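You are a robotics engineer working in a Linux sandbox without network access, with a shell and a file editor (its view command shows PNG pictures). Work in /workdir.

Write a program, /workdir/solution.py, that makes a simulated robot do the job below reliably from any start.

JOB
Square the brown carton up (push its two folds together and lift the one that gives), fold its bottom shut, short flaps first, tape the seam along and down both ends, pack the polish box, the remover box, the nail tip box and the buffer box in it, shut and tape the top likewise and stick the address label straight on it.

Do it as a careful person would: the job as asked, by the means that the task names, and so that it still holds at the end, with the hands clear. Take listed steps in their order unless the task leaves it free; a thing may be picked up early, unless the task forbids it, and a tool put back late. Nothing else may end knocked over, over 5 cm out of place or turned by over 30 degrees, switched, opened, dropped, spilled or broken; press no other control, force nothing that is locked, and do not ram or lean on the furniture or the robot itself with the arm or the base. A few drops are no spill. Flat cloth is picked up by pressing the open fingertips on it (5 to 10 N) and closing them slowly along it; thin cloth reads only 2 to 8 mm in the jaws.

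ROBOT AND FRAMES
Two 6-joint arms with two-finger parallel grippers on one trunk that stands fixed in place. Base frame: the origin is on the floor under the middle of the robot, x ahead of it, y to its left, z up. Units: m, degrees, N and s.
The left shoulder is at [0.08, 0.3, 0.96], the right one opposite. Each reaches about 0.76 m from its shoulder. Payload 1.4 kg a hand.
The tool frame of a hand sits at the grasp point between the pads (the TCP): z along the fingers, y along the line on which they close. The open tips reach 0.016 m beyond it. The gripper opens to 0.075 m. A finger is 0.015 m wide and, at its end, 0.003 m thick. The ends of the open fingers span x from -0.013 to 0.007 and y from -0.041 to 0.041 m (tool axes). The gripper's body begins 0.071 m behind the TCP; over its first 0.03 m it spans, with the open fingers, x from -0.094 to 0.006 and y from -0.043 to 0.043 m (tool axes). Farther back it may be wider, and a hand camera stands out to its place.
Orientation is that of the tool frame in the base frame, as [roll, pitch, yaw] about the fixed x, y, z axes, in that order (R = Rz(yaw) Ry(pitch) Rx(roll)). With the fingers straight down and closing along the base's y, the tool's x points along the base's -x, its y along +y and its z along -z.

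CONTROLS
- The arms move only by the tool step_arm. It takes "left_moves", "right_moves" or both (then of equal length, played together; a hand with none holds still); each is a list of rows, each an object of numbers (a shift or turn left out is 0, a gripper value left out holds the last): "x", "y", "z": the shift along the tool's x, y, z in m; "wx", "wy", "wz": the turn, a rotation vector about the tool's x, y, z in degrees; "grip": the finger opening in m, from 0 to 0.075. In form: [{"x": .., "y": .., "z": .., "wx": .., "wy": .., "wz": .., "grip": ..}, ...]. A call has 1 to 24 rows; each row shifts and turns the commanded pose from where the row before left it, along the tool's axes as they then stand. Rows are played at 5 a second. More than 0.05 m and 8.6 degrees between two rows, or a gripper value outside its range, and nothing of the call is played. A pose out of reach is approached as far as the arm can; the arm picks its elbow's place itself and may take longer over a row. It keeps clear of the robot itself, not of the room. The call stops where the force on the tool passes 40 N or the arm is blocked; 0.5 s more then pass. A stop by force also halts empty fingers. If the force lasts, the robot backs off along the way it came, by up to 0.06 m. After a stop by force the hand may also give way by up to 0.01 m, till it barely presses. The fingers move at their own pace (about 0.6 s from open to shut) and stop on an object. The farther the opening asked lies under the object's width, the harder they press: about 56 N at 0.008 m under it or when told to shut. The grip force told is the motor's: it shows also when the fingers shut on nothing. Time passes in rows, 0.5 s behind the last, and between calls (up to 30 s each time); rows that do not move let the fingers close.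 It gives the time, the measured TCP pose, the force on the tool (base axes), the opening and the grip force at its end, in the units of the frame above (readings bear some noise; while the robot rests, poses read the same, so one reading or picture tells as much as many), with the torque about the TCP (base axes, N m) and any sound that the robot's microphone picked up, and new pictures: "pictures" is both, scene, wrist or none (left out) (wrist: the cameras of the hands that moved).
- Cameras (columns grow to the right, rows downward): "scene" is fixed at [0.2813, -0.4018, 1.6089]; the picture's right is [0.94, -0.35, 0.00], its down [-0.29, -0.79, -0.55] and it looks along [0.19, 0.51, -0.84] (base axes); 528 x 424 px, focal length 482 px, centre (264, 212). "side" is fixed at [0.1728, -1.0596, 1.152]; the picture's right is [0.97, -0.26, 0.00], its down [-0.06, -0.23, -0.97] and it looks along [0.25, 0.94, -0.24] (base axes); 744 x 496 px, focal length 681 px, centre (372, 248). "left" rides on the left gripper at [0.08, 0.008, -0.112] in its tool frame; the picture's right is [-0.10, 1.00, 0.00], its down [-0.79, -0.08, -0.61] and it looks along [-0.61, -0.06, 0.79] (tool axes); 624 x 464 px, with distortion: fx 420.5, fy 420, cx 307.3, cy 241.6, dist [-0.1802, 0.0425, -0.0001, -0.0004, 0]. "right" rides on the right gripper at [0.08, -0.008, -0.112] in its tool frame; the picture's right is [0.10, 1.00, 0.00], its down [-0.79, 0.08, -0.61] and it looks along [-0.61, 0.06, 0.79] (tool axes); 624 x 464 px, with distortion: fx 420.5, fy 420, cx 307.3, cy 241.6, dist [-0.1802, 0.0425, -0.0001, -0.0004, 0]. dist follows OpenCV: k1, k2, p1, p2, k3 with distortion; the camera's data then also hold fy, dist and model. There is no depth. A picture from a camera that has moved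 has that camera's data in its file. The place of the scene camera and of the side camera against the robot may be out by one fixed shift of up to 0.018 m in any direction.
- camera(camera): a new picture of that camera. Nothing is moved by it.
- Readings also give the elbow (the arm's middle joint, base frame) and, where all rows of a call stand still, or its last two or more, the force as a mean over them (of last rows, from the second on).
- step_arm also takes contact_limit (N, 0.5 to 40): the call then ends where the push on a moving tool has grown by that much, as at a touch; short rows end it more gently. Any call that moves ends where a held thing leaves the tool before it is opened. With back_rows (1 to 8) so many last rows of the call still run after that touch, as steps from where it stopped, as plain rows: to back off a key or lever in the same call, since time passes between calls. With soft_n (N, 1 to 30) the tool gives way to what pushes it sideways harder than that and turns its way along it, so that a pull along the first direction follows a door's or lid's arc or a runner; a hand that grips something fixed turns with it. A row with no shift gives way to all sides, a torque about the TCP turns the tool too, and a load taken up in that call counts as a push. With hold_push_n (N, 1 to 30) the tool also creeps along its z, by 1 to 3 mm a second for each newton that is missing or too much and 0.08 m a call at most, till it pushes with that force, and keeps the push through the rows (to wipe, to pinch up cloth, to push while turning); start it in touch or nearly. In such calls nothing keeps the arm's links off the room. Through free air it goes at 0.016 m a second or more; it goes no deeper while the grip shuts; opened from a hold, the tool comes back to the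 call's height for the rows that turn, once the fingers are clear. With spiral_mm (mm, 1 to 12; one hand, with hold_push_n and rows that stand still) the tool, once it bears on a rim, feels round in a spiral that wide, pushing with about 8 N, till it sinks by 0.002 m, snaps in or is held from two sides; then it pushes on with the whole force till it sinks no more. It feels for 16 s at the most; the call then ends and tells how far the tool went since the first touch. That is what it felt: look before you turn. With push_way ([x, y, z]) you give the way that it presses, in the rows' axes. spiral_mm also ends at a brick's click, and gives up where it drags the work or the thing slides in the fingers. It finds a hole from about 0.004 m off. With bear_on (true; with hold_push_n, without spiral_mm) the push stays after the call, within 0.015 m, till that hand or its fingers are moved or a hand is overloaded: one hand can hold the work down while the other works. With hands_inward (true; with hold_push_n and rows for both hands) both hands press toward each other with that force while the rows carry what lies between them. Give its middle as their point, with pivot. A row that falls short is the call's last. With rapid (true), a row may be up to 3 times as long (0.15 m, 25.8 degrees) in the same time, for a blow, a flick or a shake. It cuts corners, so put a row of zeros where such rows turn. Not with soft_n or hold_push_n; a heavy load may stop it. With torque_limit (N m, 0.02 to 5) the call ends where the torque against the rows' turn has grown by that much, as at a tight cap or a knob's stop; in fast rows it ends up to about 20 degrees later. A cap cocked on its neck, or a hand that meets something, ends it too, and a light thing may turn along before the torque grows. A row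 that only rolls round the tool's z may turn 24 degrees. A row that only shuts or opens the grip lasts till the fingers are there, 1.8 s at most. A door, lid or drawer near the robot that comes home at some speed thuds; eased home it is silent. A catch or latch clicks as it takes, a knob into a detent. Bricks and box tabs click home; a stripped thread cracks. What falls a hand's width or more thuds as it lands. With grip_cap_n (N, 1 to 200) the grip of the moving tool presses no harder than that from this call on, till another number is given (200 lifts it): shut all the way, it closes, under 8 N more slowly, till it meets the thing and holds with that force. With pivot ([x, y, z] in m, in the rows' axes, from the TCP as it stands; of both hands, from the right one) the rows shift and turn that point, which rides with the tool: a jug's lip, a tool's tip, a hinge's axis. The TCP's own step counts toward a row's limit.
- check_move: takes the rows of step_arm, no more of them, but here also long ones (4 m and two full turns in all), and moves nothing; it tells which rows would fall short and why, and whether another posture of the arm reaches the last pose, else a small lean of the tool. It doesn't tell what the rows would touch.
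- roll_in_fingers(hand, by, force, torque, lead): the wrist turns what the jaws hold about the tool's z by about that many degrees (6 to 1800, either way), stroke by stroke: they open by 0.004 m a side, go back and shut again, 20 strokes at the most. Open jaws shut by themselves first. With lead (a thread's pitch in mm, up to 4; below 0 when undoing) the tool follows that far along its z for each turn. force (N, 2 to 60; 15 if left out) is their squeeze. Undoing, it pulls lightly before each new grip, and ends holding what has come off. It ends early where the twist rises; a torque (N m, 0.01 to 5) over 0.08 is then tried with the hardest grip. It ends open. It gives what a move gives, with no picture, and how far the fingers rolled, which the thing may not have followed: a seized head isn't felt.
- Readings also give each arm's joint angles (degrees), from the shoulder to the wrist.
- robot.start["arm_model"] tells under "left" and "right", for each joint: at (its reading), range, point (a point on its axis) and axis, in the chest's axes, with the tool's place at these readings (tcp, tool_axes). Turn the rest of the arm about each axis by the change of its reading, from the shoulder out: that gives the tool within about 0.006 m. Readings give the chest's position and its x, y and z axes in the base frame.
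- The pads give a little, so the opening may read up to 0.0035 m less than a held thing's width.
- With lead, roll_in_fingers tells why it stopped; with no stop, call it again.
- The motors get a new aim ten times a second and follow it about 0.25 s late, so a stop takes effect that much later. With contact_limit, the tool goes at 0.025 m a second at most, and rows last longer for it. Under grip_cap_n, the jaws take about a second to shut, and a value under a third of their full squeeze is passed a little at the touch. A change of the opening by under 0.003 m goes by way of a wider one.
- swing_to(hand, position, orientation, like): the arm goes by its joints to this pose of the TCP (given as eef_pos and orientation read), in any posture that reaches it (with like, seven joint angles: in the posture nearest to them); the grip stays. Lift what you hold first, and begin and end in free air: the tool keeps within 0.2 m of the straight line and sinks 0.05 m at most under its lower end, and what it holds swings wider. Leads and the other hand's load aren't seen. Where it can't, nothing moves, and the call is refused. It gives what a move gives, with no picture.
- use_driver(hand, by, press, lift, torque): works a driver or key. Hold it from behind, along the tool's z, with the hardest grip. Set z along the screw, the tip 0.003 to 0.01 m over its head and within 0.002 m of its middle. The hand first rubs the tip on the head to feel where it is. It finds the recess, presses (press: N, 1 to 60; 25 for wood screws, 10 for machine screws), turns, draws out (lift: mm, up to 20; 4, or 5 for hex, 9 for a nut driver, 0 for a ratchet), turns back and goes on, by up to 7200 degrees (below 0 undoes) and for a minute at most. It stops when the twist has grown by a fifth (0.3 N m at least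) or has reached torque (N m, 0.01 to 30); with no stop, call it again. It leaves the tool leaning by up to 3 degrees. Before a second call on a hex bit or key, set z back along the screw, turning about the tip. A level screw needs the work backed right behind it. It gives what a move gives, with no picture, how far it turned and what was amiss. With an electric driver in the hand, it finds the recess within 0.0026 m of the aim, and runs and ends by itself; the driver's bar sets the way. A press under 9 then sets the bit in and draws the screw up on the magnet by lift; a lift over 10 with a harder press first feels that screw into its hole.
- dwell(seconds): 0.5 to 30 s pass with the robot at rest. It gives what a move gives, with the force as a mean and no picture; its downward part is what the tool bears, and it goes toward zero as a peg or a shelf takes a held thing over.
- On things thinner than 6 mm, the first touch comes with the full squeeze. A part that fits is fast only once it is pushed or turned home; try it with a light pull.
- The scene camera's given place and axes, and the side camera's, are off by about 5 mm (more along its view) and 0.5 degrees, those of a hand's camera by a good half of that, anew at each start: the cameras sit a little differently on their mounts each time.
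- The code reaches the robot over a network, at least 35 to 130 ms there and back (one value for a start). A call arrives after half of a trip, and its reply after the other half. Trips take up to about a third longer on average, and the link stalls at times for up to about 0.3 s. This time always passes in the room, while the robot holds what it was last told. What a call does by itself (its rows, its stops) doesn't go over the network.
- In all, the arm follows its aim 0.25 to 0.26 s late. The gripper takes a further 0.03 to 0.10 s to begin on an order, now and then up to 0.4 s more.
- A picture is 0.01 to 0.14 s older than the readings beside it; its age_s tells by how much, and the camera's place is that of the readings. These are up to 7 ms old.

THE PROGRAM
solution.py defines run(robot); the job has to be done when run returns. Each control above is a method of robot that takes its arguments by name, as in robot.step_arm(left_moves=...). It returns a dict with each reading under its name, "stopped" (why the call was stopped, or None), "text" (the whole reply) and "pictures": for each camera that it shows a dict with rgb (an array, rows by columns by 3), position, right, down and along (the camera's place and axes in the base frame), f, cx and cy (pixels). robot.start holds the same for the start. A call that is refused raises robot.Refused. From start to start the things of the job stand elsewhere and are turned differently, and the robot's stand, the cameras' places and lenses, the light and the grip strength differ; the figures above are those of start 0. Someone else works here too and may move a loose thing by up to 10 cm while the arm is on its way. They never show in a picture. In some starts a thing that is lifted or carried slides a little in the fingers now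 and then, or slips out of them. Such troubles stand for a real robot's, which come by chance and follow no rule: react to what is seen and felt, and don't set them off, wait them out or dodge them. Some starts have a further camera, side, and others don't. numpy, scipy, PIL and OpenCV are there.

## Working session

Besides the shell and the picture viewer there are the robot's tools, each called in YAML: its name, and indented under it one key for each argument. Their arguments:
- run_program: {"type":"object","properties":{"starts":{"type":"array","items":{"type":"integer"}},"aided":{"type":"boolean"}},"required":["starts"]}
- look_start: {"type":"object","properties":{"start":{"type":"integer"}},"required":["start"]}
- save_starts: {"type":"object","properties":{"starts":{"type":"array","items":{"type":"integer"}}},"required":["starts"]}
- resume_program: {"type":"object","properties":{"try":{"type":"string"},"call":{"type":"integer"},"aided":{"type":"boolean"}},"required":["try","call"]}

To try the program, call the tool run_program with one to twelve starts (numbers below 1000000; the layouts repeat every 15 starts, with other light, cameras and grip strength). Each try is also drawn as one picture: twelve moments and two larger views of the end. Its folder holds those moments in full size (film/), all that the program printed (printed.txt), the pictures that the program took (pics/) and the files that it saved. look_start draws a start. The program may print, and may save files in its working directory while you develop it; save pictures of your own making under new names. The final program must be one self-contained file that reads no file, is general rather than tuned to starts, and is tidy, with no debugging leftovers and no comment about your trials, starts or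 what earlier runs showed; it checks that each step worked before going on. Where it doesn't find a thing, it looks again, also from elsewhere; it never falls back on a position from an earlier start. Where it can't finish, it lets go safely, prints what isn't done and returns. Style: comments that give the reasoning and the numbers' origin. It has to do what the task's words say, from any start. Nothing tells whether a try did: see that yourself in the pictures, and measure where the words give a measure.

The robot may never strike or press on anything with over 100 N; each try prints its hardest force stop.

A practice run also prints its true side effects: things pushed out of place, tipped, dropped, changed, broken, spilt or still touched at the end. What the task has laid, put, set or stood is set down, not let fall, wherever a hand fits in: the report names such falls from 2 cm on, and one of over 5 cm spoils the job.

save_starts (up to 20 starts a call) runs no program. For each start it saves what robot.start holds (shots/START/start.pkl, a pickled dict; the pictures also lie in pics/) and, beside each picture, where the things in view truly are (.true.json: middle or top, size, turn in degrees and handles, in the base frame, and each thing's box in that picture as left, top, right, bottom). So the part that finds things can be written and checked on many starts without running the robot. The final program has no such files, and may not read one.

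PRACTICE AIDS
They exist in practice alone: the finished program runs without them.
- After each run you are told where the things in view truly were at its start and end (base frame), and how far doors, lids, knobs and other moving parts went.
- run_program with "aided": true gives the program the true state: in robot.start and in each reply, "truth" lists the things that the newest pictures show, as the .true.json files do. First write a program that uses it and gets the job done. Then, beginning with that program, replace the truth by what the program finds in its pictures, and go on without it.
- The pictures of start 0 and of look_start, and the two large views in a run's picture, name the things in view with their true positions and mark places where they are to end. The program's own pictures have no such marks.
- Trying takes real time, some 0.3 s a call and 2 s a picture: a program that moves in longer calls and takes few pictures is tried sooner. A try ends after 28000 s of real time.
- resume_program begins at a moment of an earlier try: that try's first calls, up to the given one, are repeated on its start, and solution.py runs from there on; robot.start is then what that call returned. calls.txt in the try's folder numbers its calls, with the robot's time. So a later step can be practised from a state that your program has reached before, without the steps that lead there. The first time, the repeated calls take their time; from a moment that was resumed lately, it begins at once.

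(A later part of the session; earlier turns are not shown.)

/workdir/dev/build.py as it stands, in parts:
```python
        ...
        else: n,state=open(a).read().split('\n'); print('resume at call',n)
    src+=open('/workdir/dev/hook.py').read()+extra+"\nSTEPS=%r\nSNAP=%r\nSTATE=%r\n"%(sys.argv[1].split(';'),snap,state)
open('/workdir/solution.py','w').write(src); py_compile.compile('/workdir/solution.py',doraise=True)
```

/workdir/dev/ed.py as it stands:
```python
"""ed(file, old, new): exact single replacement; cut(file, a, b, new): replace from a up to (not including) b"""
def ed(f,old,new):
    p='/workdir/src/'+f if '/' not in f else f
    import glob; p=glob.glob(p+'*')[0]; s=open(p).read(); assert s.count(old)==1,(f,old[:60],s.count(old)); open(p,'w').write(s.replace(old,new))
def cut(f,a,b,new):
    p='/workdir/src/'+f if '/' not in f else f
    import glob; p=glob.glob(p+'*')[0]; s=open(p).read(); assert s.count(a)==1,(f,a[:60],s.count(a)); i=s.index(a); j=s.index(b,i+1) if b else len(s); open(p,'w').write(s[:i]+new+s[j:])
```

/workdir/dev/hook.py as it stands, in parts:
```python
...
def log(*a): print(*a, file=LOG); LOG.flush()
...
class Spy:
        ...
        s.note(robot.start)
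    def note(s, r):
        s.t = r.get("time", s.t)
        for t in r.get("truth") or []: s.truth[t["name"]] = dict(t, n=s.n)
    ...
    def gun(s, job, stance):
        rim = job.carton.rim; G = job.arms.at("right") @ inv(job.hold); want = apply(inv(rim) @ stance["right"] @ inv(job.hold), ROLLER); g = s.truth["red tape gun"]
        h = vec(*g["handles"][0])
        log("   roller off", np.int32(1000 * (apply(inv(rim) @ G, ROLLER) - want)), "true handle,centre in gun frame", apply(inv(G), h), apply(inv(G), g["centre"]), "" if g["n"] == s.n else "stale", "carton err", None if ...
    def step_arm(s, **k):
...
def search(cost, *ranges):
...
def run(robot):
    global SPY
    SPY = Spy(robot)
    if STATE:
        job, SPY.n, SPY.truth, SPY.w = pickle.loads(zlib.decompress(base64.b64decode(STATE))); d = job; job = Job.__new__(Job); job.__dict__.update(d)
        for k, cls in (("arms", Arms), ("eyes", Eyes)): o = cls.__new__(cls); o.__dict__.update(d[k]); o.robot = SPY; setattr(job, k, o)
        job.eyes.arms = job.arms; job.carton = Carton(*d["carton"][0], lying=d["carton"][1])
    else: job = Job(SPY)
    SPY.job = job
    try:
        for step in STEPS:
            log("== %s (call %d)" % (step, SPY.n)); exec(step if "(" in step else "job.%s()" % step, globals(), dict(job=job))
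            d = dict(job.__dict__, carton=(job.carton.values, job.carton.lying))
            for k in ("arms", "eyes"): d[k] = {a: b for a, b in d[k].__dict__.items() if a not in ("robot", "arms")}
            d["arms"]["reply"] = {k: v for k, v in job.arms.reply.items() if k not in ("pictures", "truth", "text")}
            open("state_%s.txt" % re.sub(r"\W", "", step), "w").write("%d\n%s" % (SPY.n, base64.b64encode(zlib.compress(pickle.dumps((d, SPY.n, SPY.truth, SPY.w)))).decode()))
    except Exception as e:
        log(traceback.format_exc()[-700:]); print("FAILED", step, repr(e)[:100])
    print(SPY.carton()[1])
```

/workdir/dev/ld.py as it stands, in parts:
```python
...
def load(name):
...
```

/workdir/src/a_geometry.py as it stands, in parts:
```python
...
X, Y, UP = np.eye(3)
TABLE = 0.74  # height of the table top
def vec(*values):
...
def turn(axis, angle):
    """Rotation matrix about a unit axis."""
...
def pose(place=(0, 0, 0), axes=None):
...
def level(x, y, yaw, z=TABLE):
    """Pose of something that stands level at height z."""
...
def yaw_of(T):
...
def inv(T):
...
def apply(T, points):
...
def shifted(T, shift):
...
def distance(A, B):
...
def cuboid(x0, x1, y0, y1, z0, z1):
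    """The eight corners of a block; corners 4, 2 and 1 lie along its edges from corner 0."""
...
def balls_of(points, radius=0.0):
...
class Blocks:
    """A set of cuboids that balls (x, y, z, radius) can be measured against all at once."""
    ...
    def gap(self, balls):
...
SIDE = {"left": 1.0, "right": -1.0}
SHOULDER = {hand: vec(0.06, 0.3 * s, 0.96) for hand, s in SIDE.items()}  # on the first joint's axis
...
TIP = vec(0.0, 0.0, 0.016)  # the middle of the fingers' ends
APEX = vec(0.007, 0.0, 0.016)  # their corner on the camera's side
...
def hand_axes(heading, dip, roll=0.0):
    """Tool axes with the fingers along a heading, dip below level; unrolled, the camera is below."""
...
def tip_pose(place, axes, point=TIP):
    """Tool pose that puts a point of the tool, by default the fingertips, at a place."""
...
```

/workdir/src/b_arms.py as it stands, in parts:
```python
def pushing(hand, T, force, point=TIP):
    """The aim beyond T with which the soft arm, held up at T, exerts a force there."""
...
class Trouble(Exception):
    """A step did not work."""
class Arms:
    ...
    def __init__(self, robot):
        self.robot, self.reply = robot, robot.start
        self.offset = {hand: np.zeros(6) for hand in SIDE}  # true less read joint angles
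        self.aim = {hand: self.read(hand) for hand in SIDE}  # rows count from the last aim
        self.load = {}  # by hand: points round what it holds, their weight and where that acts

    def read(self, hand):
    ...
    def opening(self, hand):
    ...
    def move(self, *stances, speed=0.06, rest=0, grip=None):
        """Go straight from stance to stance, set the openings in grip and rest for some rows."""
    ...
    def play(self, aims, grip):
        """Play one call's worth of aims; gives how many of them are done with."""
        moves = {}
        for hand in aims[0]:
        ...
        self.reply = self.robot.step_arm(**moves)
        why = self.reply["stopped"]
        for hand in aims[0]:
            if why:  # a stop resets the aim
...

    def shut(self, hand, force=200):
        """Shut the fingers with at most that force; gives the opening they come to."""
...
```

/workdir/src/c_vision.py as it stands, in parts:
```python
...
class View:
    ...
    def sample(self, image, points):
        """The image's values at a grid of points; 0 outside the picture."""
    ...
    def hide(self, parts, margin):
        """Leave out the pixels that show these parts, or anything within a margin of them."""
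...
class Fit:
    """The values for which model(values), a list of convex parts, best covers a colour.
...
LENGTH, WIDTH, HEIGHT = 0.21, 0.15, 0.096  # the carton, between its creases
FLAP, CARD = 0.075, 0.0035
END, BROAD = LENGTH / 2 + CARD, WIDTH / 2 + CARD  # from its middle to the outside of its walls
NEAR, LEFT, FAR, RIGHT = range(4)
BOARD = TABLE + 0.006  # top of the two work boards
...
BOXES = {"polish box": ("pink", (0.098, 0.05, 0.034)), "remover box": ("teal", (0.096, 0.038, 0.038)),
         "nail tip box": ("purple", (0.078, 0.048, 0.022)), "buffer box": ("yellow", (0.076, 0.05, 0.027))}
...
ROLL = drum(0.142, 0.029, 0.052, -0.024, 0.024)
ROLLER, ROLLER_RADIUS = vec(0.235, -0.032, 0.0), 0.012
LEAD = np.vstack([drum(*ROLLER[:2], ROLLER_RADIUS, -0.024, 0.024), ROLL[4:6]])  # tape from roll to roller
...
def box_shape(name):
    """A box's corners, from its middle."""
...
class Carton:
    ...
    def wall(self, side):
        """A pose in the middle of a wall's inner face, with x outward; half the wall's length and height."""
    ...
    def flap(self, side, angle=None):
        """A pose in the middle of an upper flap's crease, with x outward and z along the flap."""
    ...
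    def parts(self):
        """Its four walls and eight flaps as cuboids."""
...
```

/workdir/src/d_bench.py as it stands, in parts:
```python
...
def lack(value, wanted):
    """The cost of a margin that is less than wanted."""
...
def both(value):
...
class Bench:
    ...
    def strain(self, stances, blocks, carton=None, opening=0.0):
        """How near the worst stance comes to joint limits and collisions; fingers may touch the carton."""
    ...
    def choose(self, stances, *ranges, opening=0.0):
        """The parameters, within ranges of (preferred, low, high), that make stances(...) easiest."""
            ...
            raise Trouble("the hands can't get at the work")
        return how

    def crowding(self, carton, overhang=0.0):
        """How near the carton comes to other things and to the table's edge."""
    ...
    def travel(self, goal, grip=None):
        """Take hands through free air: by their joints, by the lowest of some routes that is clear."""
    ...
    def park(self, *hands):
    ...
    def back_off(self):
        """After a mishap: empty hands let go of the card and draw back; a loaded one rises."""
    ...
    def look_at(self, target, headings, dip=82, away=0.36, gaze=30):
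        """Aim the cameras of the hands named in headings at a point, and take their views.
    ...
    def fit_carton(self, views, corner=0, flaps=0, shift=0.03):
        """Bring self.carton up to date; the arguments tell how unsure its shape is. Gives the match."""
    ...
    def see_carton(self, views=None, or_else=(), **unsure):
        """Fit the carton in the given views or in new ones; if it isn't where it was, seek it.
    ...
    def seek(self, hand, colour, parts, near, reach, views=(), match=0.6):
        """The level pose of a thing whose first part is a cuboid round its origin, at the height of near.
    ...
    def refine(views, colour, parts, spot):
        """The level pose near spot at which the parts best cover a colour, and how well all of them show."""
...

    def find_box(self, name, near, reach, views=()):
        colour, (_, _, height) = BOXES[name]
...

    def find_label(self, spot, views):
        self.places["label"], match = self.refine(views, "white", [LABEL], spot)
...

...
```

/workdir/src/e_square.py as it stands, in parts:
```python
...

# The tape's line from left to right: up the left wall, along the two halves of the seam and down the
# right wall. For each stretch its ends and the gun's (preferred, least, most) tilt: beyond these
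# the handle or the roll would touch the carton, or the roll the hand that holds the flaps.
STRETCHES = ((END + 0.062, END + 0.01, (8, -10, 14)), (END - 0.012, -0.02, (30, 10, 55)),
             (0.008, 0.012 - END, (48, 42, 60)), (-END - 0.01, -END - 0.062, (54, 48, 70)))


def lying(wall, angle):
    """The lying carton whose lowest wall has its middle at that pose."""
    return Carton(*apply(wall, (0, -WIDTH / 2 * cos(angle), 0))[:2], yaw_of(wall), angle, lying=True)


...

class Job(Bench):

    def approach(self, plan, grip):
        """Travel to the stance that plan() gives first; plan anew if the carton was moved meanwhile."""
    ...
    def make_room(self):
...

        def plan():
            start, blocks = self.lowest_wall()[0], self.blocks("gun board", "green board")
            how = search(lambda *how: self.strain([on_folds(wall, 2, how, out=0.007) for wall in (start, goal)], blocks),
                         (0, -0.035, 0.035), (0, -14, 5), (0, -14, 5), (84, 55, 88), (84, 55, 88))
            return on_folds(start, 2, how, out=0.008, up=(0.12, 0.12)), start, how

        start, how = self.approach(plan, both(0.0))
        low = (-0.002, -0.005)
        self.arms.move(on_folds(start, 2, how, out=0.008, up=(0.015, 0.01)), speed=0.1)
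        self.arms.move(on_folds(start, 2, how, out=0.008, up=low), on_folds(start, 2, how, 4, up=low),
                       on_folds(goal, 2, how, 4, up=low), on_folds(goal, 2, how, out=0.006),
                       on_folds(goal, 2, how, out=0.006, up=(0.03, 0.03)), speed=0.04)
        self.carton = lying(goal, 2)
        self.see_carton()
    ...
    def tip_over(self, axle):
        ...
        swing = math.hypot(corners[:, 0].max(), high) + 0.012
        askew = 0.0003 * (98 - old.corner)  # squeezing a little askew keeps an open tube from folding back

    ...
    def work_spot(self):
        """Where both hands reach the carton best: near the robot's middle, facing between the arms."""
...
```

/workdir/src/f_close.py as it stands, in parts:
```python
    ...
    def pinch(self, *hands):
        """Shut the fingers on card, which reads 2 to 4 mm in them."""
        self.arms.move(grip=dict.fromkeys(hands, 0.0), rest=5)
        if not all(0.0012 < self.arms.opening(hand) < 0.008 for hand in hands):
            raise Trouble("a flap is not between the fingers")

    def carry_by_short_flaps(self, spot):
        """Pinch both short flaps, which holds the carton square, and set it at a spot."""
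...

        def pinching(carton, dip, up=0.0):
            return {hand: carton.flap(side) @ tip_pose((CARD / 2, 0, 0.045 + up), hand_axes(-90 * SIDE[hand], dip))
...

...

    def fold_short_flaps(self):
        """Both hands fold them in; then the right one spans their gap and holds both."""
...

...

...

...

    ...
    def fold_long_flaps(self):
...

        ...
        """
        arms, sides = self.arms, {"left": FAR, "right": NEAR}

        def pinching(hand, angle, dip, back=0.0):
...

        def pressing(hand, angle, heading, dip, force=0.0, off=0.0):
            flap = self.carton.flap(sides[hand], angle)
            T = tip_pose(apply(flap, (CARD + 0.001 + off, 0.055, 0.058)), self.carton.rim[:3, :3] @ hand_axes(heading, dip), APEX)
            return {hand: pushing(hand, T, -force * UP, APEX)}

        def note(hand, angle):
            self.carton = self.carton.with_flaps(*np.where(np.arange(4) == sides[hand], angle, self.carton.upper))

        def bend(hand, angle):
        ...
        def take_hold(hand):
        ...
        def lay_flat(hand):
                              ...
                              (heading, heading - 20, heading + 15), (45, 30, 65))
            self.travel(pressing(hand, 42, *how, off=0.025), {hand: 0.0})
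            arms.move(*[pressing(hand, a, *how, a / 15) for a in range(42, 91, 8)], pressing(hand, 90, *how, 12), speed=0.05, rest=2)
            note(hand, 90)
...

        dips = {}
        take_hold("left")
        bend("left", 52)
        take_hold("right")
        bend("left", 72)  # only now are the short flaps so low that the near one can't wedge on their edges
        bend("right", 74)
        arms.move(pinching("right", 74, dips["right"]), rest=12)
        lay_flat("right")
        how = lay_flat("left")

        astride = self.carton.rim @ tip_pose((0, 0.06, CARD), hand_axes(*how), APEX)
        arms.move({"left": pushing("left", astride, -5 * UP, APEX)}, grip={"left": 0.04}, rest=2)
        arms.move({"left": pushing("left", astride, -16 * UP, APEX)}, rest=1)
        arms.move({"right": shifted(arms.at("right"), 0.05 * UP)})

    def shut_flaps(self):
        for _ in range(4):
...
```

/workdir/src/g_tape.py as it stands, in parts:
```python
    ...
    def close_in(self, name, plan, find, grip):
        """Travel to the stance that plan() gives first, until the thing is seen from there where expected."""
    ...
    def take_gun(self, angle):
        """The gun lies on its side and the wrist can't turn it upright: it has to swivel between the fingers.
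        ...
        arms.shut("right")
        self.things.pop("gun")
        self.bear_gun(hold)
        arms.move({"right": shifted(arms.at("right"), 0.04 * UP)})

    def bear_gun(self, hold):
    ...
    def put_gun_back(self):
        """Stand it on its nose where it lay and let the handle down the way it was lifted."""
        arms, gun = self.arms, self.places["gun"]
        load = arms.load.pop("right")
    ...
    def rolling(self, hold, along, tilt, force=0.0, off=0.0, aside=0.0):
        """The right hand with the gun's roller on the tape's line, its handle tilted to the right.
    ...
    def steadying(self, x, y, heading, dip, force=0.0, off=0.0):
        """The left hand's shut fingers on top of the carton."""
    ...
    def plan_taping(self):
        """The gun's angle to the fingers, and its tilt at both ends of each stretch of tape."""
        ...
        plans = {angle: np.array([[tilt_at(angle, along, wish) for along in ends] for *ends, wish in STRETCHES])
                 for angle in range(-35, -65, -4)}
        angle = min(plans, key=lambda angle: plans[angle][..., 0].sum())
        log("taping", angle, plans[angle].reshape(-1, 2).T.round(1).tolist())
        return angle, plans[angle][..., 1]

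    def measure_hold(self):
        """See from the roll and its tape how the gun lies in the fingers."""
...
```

View /workdir/v/a.png

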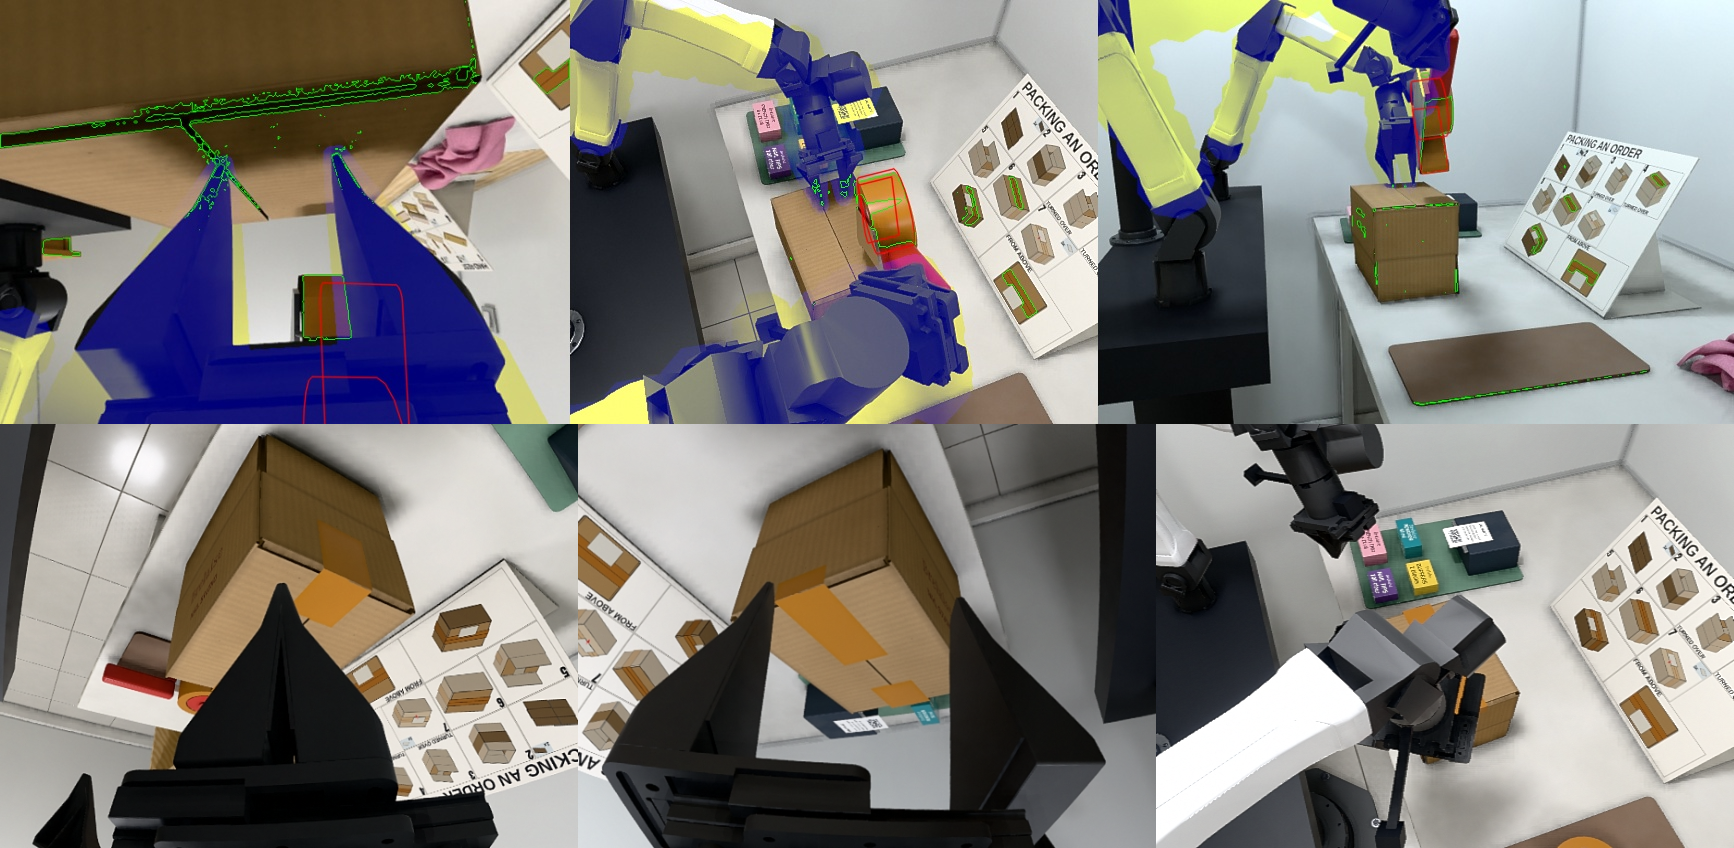

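```bash
cd /workdir
python3 - <<'E'
exec(open('/workdir/dev/ed.py').read())
ed('e_','askew = 0.0003 * (98 - old.corner)  # squeezing a little askew keeps an open tube from folding back',
 '# An open tube would fold back with 0.08 N m: squeezing it a little askew keeps it square.\n        askew = 0.0075 * (max(*old.upper, *old.lower) < 60)')
cut('e_',"# The tape's line from left","def lying(","""# The tape's line from left to right: up the left wall, along the two halves of the seam and down the
# right wall. For each stretch its ends, which keep off the edges where the roller would slip over,
# and the gun's (preferred, least, most) tilt: beyond these it would touch the carton or the left hand.
STRETCHES = ((END + 0.052, END + 0.016, (8, -10, 14)), (END - 0.02, -0.01, (30, 10, 55)),
             (-0.011, 0.02 - END, (45, 38, 60)), (-END - 0.018, -END - 0.052, (56, 48, 70)))
# Tape comes off the roll with a rip every 0.026 m: the middles of these pieces in each stretch.
PIECES = ((END + 0.04, END + 0.015), (0.092, 0.066, 0.039, 0.013),
          (-0.013, -0.039, -0.066, -0.092), (-END - 0.015, -END - 0.04))


""")
ed('b_','''        self.load = {}''','''        self.rips = 0  # how often tape was heard coming off its roll
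        self.load = {}''')
ed('b_','''        why = self.reply["stopped"]
''','''        self.rips += len(re.findall(r"\\brip\\b", self.reply["text"]))
        why = self.reply["stopped"]
''')
cut('f_','        def pressing(hand, angle','        def note(','''        def pressing(hand, angle, heading, dip, force=0.0, off=0.0):
            """The left hand is open and presses with its far finger, so that the other comes onto the near flap."""
            place = apply(self.carton.flap(sides[hand], angle), (CARD + 0.001 + off, 0.055, 0.054))
            T = tip_pose(place, self.carton.rim[:3, :3] @ hand_axes(heading, dip), APEX + openings[hand] / 2 * Y)
            return {hand: pushing(hand, T, -force * UP, APEX)}

''')
ed('f_','''arms, sides = self.arms, {"left": FAR, "right": NEAR}''','''arms, sides, openings = self.arms, {"left": FAR, "right": NEAR}, {"left": 0.052, "right": 0.0}''')
ed('f_','''off=0.025), {hand: 0.0})''','''off=0.025), {hand: openings[hand]})''')
cut('f_','''            return how
''','    def shut_flaps','''
        dips = {}
        take_hold("left")
        bend("left", 52)
        take_hold("right")
        bend("left", 72)  # only now are the short flaps so low that the near one can't wedge on their edges
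        bend("right", 74)
        arms.move(pinching("right", 74, dips["right"]), rest=12)
        lay_flat("right")
        lay_flat("left")
        arms.move({"right": shifted(arms.at("right"), 0.05 * UP)})

''')
ed('f_','pressing(hand, 90, *how, 12), speed','pressing(hand, 90, *how, 16), speed')
ed('g_','''        self.things.pop("gun")
''','''        self.things.pop("gun")
        self.places.setdefault("gun's place", self.places["gun"])
''')
ed('g_','''arms, gun = self.arms, self.places["gun"]''','''arms, gun = self.arms, self.places["gun's place"]''')
ed('g_','''        log("taping", angle, plans[angle].reshape(-1, 2).T.round(1).tolist())
''','')
ed('g_','range(-35, -65, -4)','range(-44, -61, -4)')
cut('g_','    def measure_hold','','''    def measure_hold(self, tilt):
        """Show the roller to the left camera, which looks along the seam, to see how the gun lies in the fingers."""
        for cameras in (("left", *self.eyes.fixed), ("left",)):
            self.travel(self.rolling(self.hold, -0.07, tilt, off=0.012 + 0.01 * len(cameras)))
            hand, hold = self.arms.at("right"), self.hold

            def held(x):
                return shifted(hold, x[0] * X) @ pose(axes=turn(Y, x[1]))

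            views = self.eyes.views(*cameras)
            for view in views:
                view.hide(self.carton.parts(), 0.004)
            fit = Fit(views, "tape", lambda x: [apply(hand @ inv(held(x)), part) for part in (ROLL, LEAD)], (0, 0), (0.004, 6))
            if fit.match > 0.3:
                self.bear_gun(held(fit.values))

    def roll(self, stretch, tilts, wanted):
        """Roll along a stretch until so many rips are heard; each further pass lies to one side of the last."""
        arms, (start, end, _), before = self.arms, STRETCHES[stretch], self.arms.rips
        force = 8 if abs(start) < END else 5

        def at(share, force=0.0, off=0.0, trim=(0.0, 0.0)):
            return self.rolling(self.hold, start + share * (end - start) + trim[1], np.interp(share, (0, 1), tilts),
                                force, off, trim[0])

        def roller(T):
            return apply(inv(self.carton.rim) @ T @ inv(self.hold), ROLLER)

        ahead = (roller(at(1)["right"]) - roller(at(0)["right"])) / (end - start)
        for aim in ((0, 0), (0.008, 0.003), (-0.008, -0.003), (0, 0.006), (0, -0.006), (0.017, 0), (-0.017, 0)):
            trim = vec(*aim)
            stops = [(0, 0, 0.012), (0, force / 2, 0)] + [(share, force, 0) for share in np.linspace(0, 1, len(PIECES[stretch]) + 1)]
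            for share, push, off in stops:
                arms.move(at(share, push, off, trim), speed=0.04, rest=1)
                error = roller(at(share, 0, off, aim)["right"]) - roller(arms.at("right"))
                SPY.gun(self, at(share, 0, off, aim))
                if np.linalg.norm(error) > 0.028:  # it slipped over an edge
                    break
                trim = aim + np.clip(trim - aim + 0.6 * vec(error[0], error @ ahead), -0.009, 0.009)
            arms.move(at(share, trim=trim), at(share, off=0.018), rest=1)
            if arms.rips - before >= wanted:
                break
        return arms.rips - before

    def bare_pieces(self):
        """How many pieces of each stretch are seen to lack tape, which is richer in colour than the card beside it."""
        yaw = yaw_of(self.carton.spot)
        self.arms.move(grip=both(0.075), rest=1)
        views = self.look_at(self.carton.rim[:3, 3], {hand: yaw - 75 * s for hand, s in SIDE.items()}, away=0.38)
        self.see_carton(views)
        rim, bare = self.carton.rim, [0] * len(PIECES)
        for stretch, pieces in enumerate(PIECES):
            view = views[stretch // 2]
            for along in pieces:
                y, z = np.clip(along, -END, END), CARD - max(0.0, abs(along) - END)
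                points = apply(rim, [[(s * x, y, z) for x in np.linspace(*band, 8) for s in (1, -1)]
                                     for band in ((0.004, 0.016), (0.036, 0.06))])
                clear = view.sample(view.clear, points) > 0.9
                if clear.any(axis=1).all():
                    on, beside = (np.median(row[use]) for row, use in zip(view.sample(view.saturation, points), clear))
                    log("   tape", along, "%.2f %.2f" % (on, beside))
                    bare[stretch] += on < beside + 0.06
        return bare

    def lay_tape(self, bare):
        """Two strips that overlap in the middle: the first has to hold the flaps before the left hand can leave them."""
        arms = self.arms
        views = self.look_at(self.carton.frame[:3, 3], {"right": yaw_of(self.carton.spot) + 75}, away=0.38)
        self.fit_carton(views + self.eyes.views("scene"), shift=0.015)
        angle, tilts = self.plan_taping()
        self.take_gun(angle)
        self.measure_hold(tilts[2, 1])
        if bare[2] and self.roll(2, tilts[2], bare[2]) < bare[2] - 1:
            raise Trouble("no tape comes onto the seam")
        arms.move(self.rolling(self.hold, -END, tilts[3, 0], off=0.02))
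        if bare[3]:
            self.roll(3, tilts[3], bare[3])
        arms.move(self.rolling(self.hold, -END, tilts[3, 0], off=0.035))

        ends = [(along, tilt) for (*ends, _), pair in zip(STRETCHES[:2], tilts) for along, tilt in zip(ends, pair)]
        blocks, carton = self.blocks(), Blocks(self.carton.parts())

        def cost(*how):
            return self.strain([self.steadying(*how) | self.rolling(self.hold, *end) for end in ends], blocks, carton)

        how = min((search(cost, (x, x - 0.006, x + 0.006), (0.03, -0.06, 0.08), (heading, heading - 35, heading + 35), (25, 12, 45))
                   for x, heading in ((-0.06, -25), (0.06, -130))), key=lambda how: cost(*how))
        arms.move({"left": shifted(arms.at("left"), 0.03 * UP)})
        self.travel(self.steadying(*how, off=0.025), {"left": 0.0})
        self.fit_carton(self.eyes.views("left", "scene"), shift=0.006)
        arms.move(self.steadying(*how), self.steadying(*how, 14), speed=0.04, rest=1)
        edge = (END, tilts[0, 1])
        arms.move(*[self.rolling(self.hold, *end, off=0.02) for end in (ends[3], ends[2], edge, ends[1])], speed=0.1)
        if bare[0]:
            self.roll(0, tilts[0], bare[0])
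        arms.move(self.rolling(self.hold, *edge, off=0.02))
        if bare[1]:
            self.roll(1, tilts[1], bare[1])
        arms.move(self.rolling(self.hold, -0.08, tilts[2, 1], off=0.04), speed=0.1)
        arms.move(self.steadying(*how), self.steadying(*how, off=0.03))
        self.put_gun_back()

    def tape_seam(self):
        bare = [len(pieces) for pieces in PIECES]
        for _ in range(3):
            self.lay_tape(bare)
            bare = self.bare_pieces()
            if not any(bare):
                return
            self.travel(self.steadying(0, 0.055, -90, 45, off=0.025), {"left": 0.052})
            self.arms.move(self.steadying(0, 0.055, -90, 45), self.steadying(0, 0.055, -90, 45, 16))
        raise Trouble("the tape has gaps")
''')
ed('/workdir/dev/hook.py','''        log("   roller off", np.int32(1000 * (apply(inv(rim) @ G, ROLLER) - want)), "true handle,centre in gun frame", apply(inv(G), h), apply(inv(G), g["centre"]), "" if g["n"] == s.n else "stale", "carton err", None if s.carton()[0] is None else apply(inv(job.carton.frame), s.carton()[0][:3, 3]))''',
'''        a, b, K = apply(inv(G), h), apply(inv(G), g["centre"]) - (.094, .017, 0), s.carton()[0]
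        log("   roller off", np.int32(1000 * (apply(inv(rim) @ G, ROLLER) - want)), "true", None if K is None else np.int32(1000 * (apply(inv(rim) @ G, ROLLER + a + 2.5 * (b - a) * (0, 1, 1)) - want - apply(inv(job.carton.frame), K[:3, 3]))), "" if g["n"] == s.n else "stale")''')
ed('/workdir/dev/hook.py','''        job.eyes.arms = job.arms;''','''        fresh = Job(SPY if "pictures" in robot.start and robot.start["pictures"] else SPY)
        for a, b in ((job, fresh), (job.arms, fresh.arms)): a.__dict__ = {**b.__dict__, **a.__dict__}
        job.eyes.arms = job.arms;''')
cut('d_','    def find_box(','    def find_label','''    def find_box(self, name, near, reach, views=(), hand="left"):
        colour, (_, _, height) = BOXES[name]
        board = Blocks(self.things.get("green board", [cuboid(-2, 2, -2, 2, 0, 1)]))
        floor = BOARD if board.gap(balls_of([(*near[:2], TABLE)])) < 0 else TABLE
        self.places[name] = self.seek(hand, colour, [box_shape(name)], vec(*near[:2], floor + height / 2), reach, views)
        self.things[name] = [apply(self.places[name], box_shape(name))]

''')
E
cat > src/h_pack.py <<'E'

    # ----- packing

    def pick(self, hand, name, behind, dips, leans):
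        """Take a box across its width, so far behind its middle; gives the hand's pose in the box's frame."""
        arms, width = self.arms, BOXES[name][1][1]

        def gripping(end, dip, lean):
            hold = box_hold(name, behind, dip)
            return self.places[name] @ level(0, 0, end, 0) @ tip_pose(apply(hold, TIP), turn(X, lean) @ hold[:3, :3])

        def plan():
            blocks = Blocks(sum((parts for thing, parts in self.things.items() if thing not in (name, "green board")),
                                self.carton.parts()))

            def way(*how):
                T = gripping(*how)
                return [{hand: shifted(T @ pose(-0.03 * UP), 0.04 * UP)}, {hand: T}]

            how = min((search(lambda *how: self.strain(way(*how), blocks, None, 0.075), (end, end, end), dips, leans)
                       for end in (0, 180)), key=lambda how: self.strain(way(*how), blocks, None, 0.075) + abs(how[2]) / 20)
            return way(*how)[0], *how

        how = self.close_in(name, plan, lambda *where: self.find_box(name, *where, hand), {hand: 0.075})
        T = gripping(*how)
        arms.move({hand: shifted(T, 0.03 * UP)}, {hand: T}, rest=1)
        if abs(arms.shut(hand, 22) - width) > 0.008:
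            arms.move(grip={hand: 0.075}, rest=3)
            raise Trouble(f"the {name} is not between the fingers")
        hold = box_hold(name, behind, how[1])
        arms.load[hand] = apply(inv(hold), box_shape(name)), 0.6, inv(hold)[:3, 3]
        del self.things[name]
        arms.move({hand: shifted(T, 0.05 * UP)}, speed=0.1)
        return hold

    def set_down(self, hand, name, hold, way):
        """Bring the held box along a way of its poses, and let go of it at the last."""
        arms, width = self.arms, BOXES[name][1][1]
        stances = [{hand: box @ hold} for box in way]
        self.travel(stances[0])
        if arms.opening(hand) < 0.01:
            del arms.load[hand]
            raise Trouble(f"the {name} slipped out of the fingers")
        arms.move(*stances[1:], speed=0.05, rest=2)
        del arms.load[hand]
        arms.move(grip={hand: width + 0.014}, rest=3)
        arms.move(*stances[-2::-1], speed=0.08)
        self.places[name] = way[-1]
        self.things[name] = [apply(way[-1], box_shape(name))]

    def hand_over(self, name):
        """The left hand sets a box down beside the carton, where the right one can take it from above."""
        hold = self.pick("left", name, 0.0, (70, 35, 95), (0, -20, 20))
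        blocks = Blocks(sum(self.things.values(), self.carton.parts()))
        height = BOXES[name][1][2]

        def cost(*place):
            box = level(*place, TABLE + height / 2)
            corners = apply(box, box_shape(name))
            return (lack(corners[:, 0].min() - self.edge, 0.03) + lack(blocks.gap(balls_of(corners)), 0.025)
                    + sum(self.strain([{hand: shifted(box @ T, lift * UP)} for lift in (0, 0.07)], blocks, None, 0.075)
                          for hand, T in (("left", hold), ("right", box_hold(name, 0.022, 95)))))

        x, y, _ = apply(self.carton.spot, (0, END + 0.09, 0))
        box = level(*search(cost, (x, x - 0.12, x + 0.1), (y, y - 0.05, y + 0.08), (-10, -60, 40)), TABLE + height / 2)
        self.set_down("left", name, hold, [shifted(box, 0.05 * UP), box])
        self.park("left")

    def move_to_pack(self):
        """Set the carton before the right arm, which has to reach into it from straight above."""
        blocks, (x, y, _) = self.blocks(), self.work_spot()

        def cost(*place):
            carton = self.carton.at(level(*place))
            stances = [{"right": box @ box_hold(name, 0.022, 95)} for name in list(BOXES)[:2] for box in way_in(carton, name)[::3]]
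            return self.crowding(carton) + self.strain(stances + [by_short_flaps(carton, 50)], blocks)

        x = max(self.edge + 0.115, 0.35)
        self.carry_by_short_flaps(level(*search(cost, (x, x - 0.03, x + 0.06), (min(y - 0.14, -0.2), y - 0.25, y), (0, -15, 15))))
        self.arms.move(grip=both(0.03), rest=2)
        self.arms.move({hand: shifted(self.arms.at(hand), 0.05 * UP) for hand in SIDE})
        self.see_carton(flaps=6)

    def is_inside(self, name):
        """Look into the carton for a box, leaving out what the walls and flaps hide."""
        box = way_in(self.carton, name)[-1]
        views = self.look_at(box[:3, 3], {"right": yaw_of(self.carton.spot)}, 108, 0.36, 28) + self.eyes.views("scene")
        self.fit_carton(views, flaps=4, shift=0.01)
        for view in views:
            for side in range(4):
                if apply(inv(self.carton.wall(side)[0]), view.T[:3, 3])[0] > 0:
                    view.hide(self.carton.parts()[3 * side:3 * side + 2], 0.004)
        found, match = self.refine(views, BOXES[name][0], [box_shape(name)], box)
        if match < 0.3 or distance(found, box) > 0.07:
            return False
        self.places[name] = found
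        return True

    def pack(self):
        self.move_to_pack()
        for name in BOXES:
            for _ in range(4):
                try:
                    if np.linalg.norm((self.places[name][:3, 3] - SHOULDER["right"])[:2]) > 0.44:
                        self.park("right")
                        self.hand_over(name)
                    hold = self.pick("right", name, 0.022, (95, 95, 95), (0, 0, 0))
                    self.set_down("right", name, hold, way_in(self.carton, name))
                    del self.things[name]
                except Trouble:
                    self.back_off()
                if self.is_inside(name):
                    break
                self.find_box(name, self.places[name][:3, 3], 0.4, self.eyes.views(*self.eyes.fixed))
            else:
                raise Trouble(f"the {name} is not in the carton")
E
python3 - <<'E'
exec(open('/workdir/dev/ed.py').read())
ed('e_','''class Job(Bench):
''','''def by_short_flaps(carton, dip, up=0.0):
    """Both hands with a short flap between their fingers."""
    return {hand: carton.flap(side) @ tip_pose((CARD / 2, 0, 0.045 + up), hand_axes(-90 * SIDE[hand], dip))
            for hand, side in zip(SIDE, (LEFT, RIGHT))}


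def box_hold(name, behind, dip):
    """A hand's pose in a box's frame, with the fingertips 0.015 down its sides."""
    return tip_pose((-behind, 0, BOXES[name][1][2] / 2 - 0.015), hand_axes(0, dip))


def way_in(carton, name):
    """A box's poses from over the flaps down to its place.

    The gripper only fits into the carton crosswise, off the ends, and so near the near wall that its
    camera stays outside. So the boxes make two stacks, the two tall ones below.
    """
    heights, index = [size[2] for _, size in BOXES.values()], list(BOXES).index(name)
    z = 2 * CARD + 0.001 + heights[index] / 2 + (heights[3 - index] if index > 1 else 0)
    y = 0.037 if index in (0, 3) else -0.037
    over = CARD + HEIGHT + FLAP + heights[index] / 2
    return [carton.spot @ pose(place, turn(Y, tilt)) for place, tilt in (
        ((0, y, over + 0.022), -12), ((0, y, over - 0.01), -6), ((-0.014, y, over - 0.045), 0), ((-0.014, y, z), 0))]


class Job(Bench):
''')
cut('f_','        def pinching(carton, dip, up=0.0):','    def fold_short_flaps','''        def plan():
            dips = self.choose(lambda first, last: [by_short_flaps(self.carton, first), by_short_flaps(self.carton, first, 0.06),
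                                                    by_short_flaps(goal, last)], (58, 35, 75), (58, 42, 70), opening=0.05)
            return by_short_flaps(self.carton, dips[0], 0.06), *dips

        first, dip = self.approach(plan, both(0.05))
        self.arms.move(by_short_flaps(self.carton, first))
        self.pinch(*SIDE)
        self.arms.move(by_short_flaps(self.carton, first, 0.006), by_short_flaps(goal, dip, 0.006), by_short_flaps(goal, dip), rest=2)
        self.carton = goal
        return dip

''')
ed('f_','''        self.arms.move(grip=dict.fromkeys(hands, 0.0), rest=5)
        if not all(0.0012 < self.arms.opening(hand) < 0.008 for hand in hands):''','''        self.arms.shut(*hands)
        if not all(0.0012 < self.arms.opening(hand) < 0.008 for hand in hands):''')
cut('b_','    def shut(','','''    def shut(self, *hands, force=200):
        """Shut the fingers with at most that force; gives the opening that the first hand comes to."""
        self.reply = self.robot.step_arm(grip_cap_n=force, **{hand + "_moves": [{"grip": 0.0}] * 4 for hand in hands})
        return self.opening(hands[0])
''')
import re,glob
for p in glob.glob('/workdir/src/[gh]*'):
    s=open(p).read(); open(p,'w').write(re.sub(r'shut\((\S+), (\d+)\)',r'shut(\1, force=\2)',s))
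E
dev/build.py 'fold_long_flaps;tape_seam;stand_upright;pack;shut_flaps' runs/054_start0/state_fold_short_flaps.txt; grep -c . runs/054_start0/calls.txt; sed -n '98,102p' runs/054_start0/calls.txt | cut -c1-100
```

```text
resume at call 100
217
98 187.9 s step_arm
99 189.4 s step_arm
100 191.6 s step_arm
101 197.7 s step_arm
102 199.6 s step_arm
```

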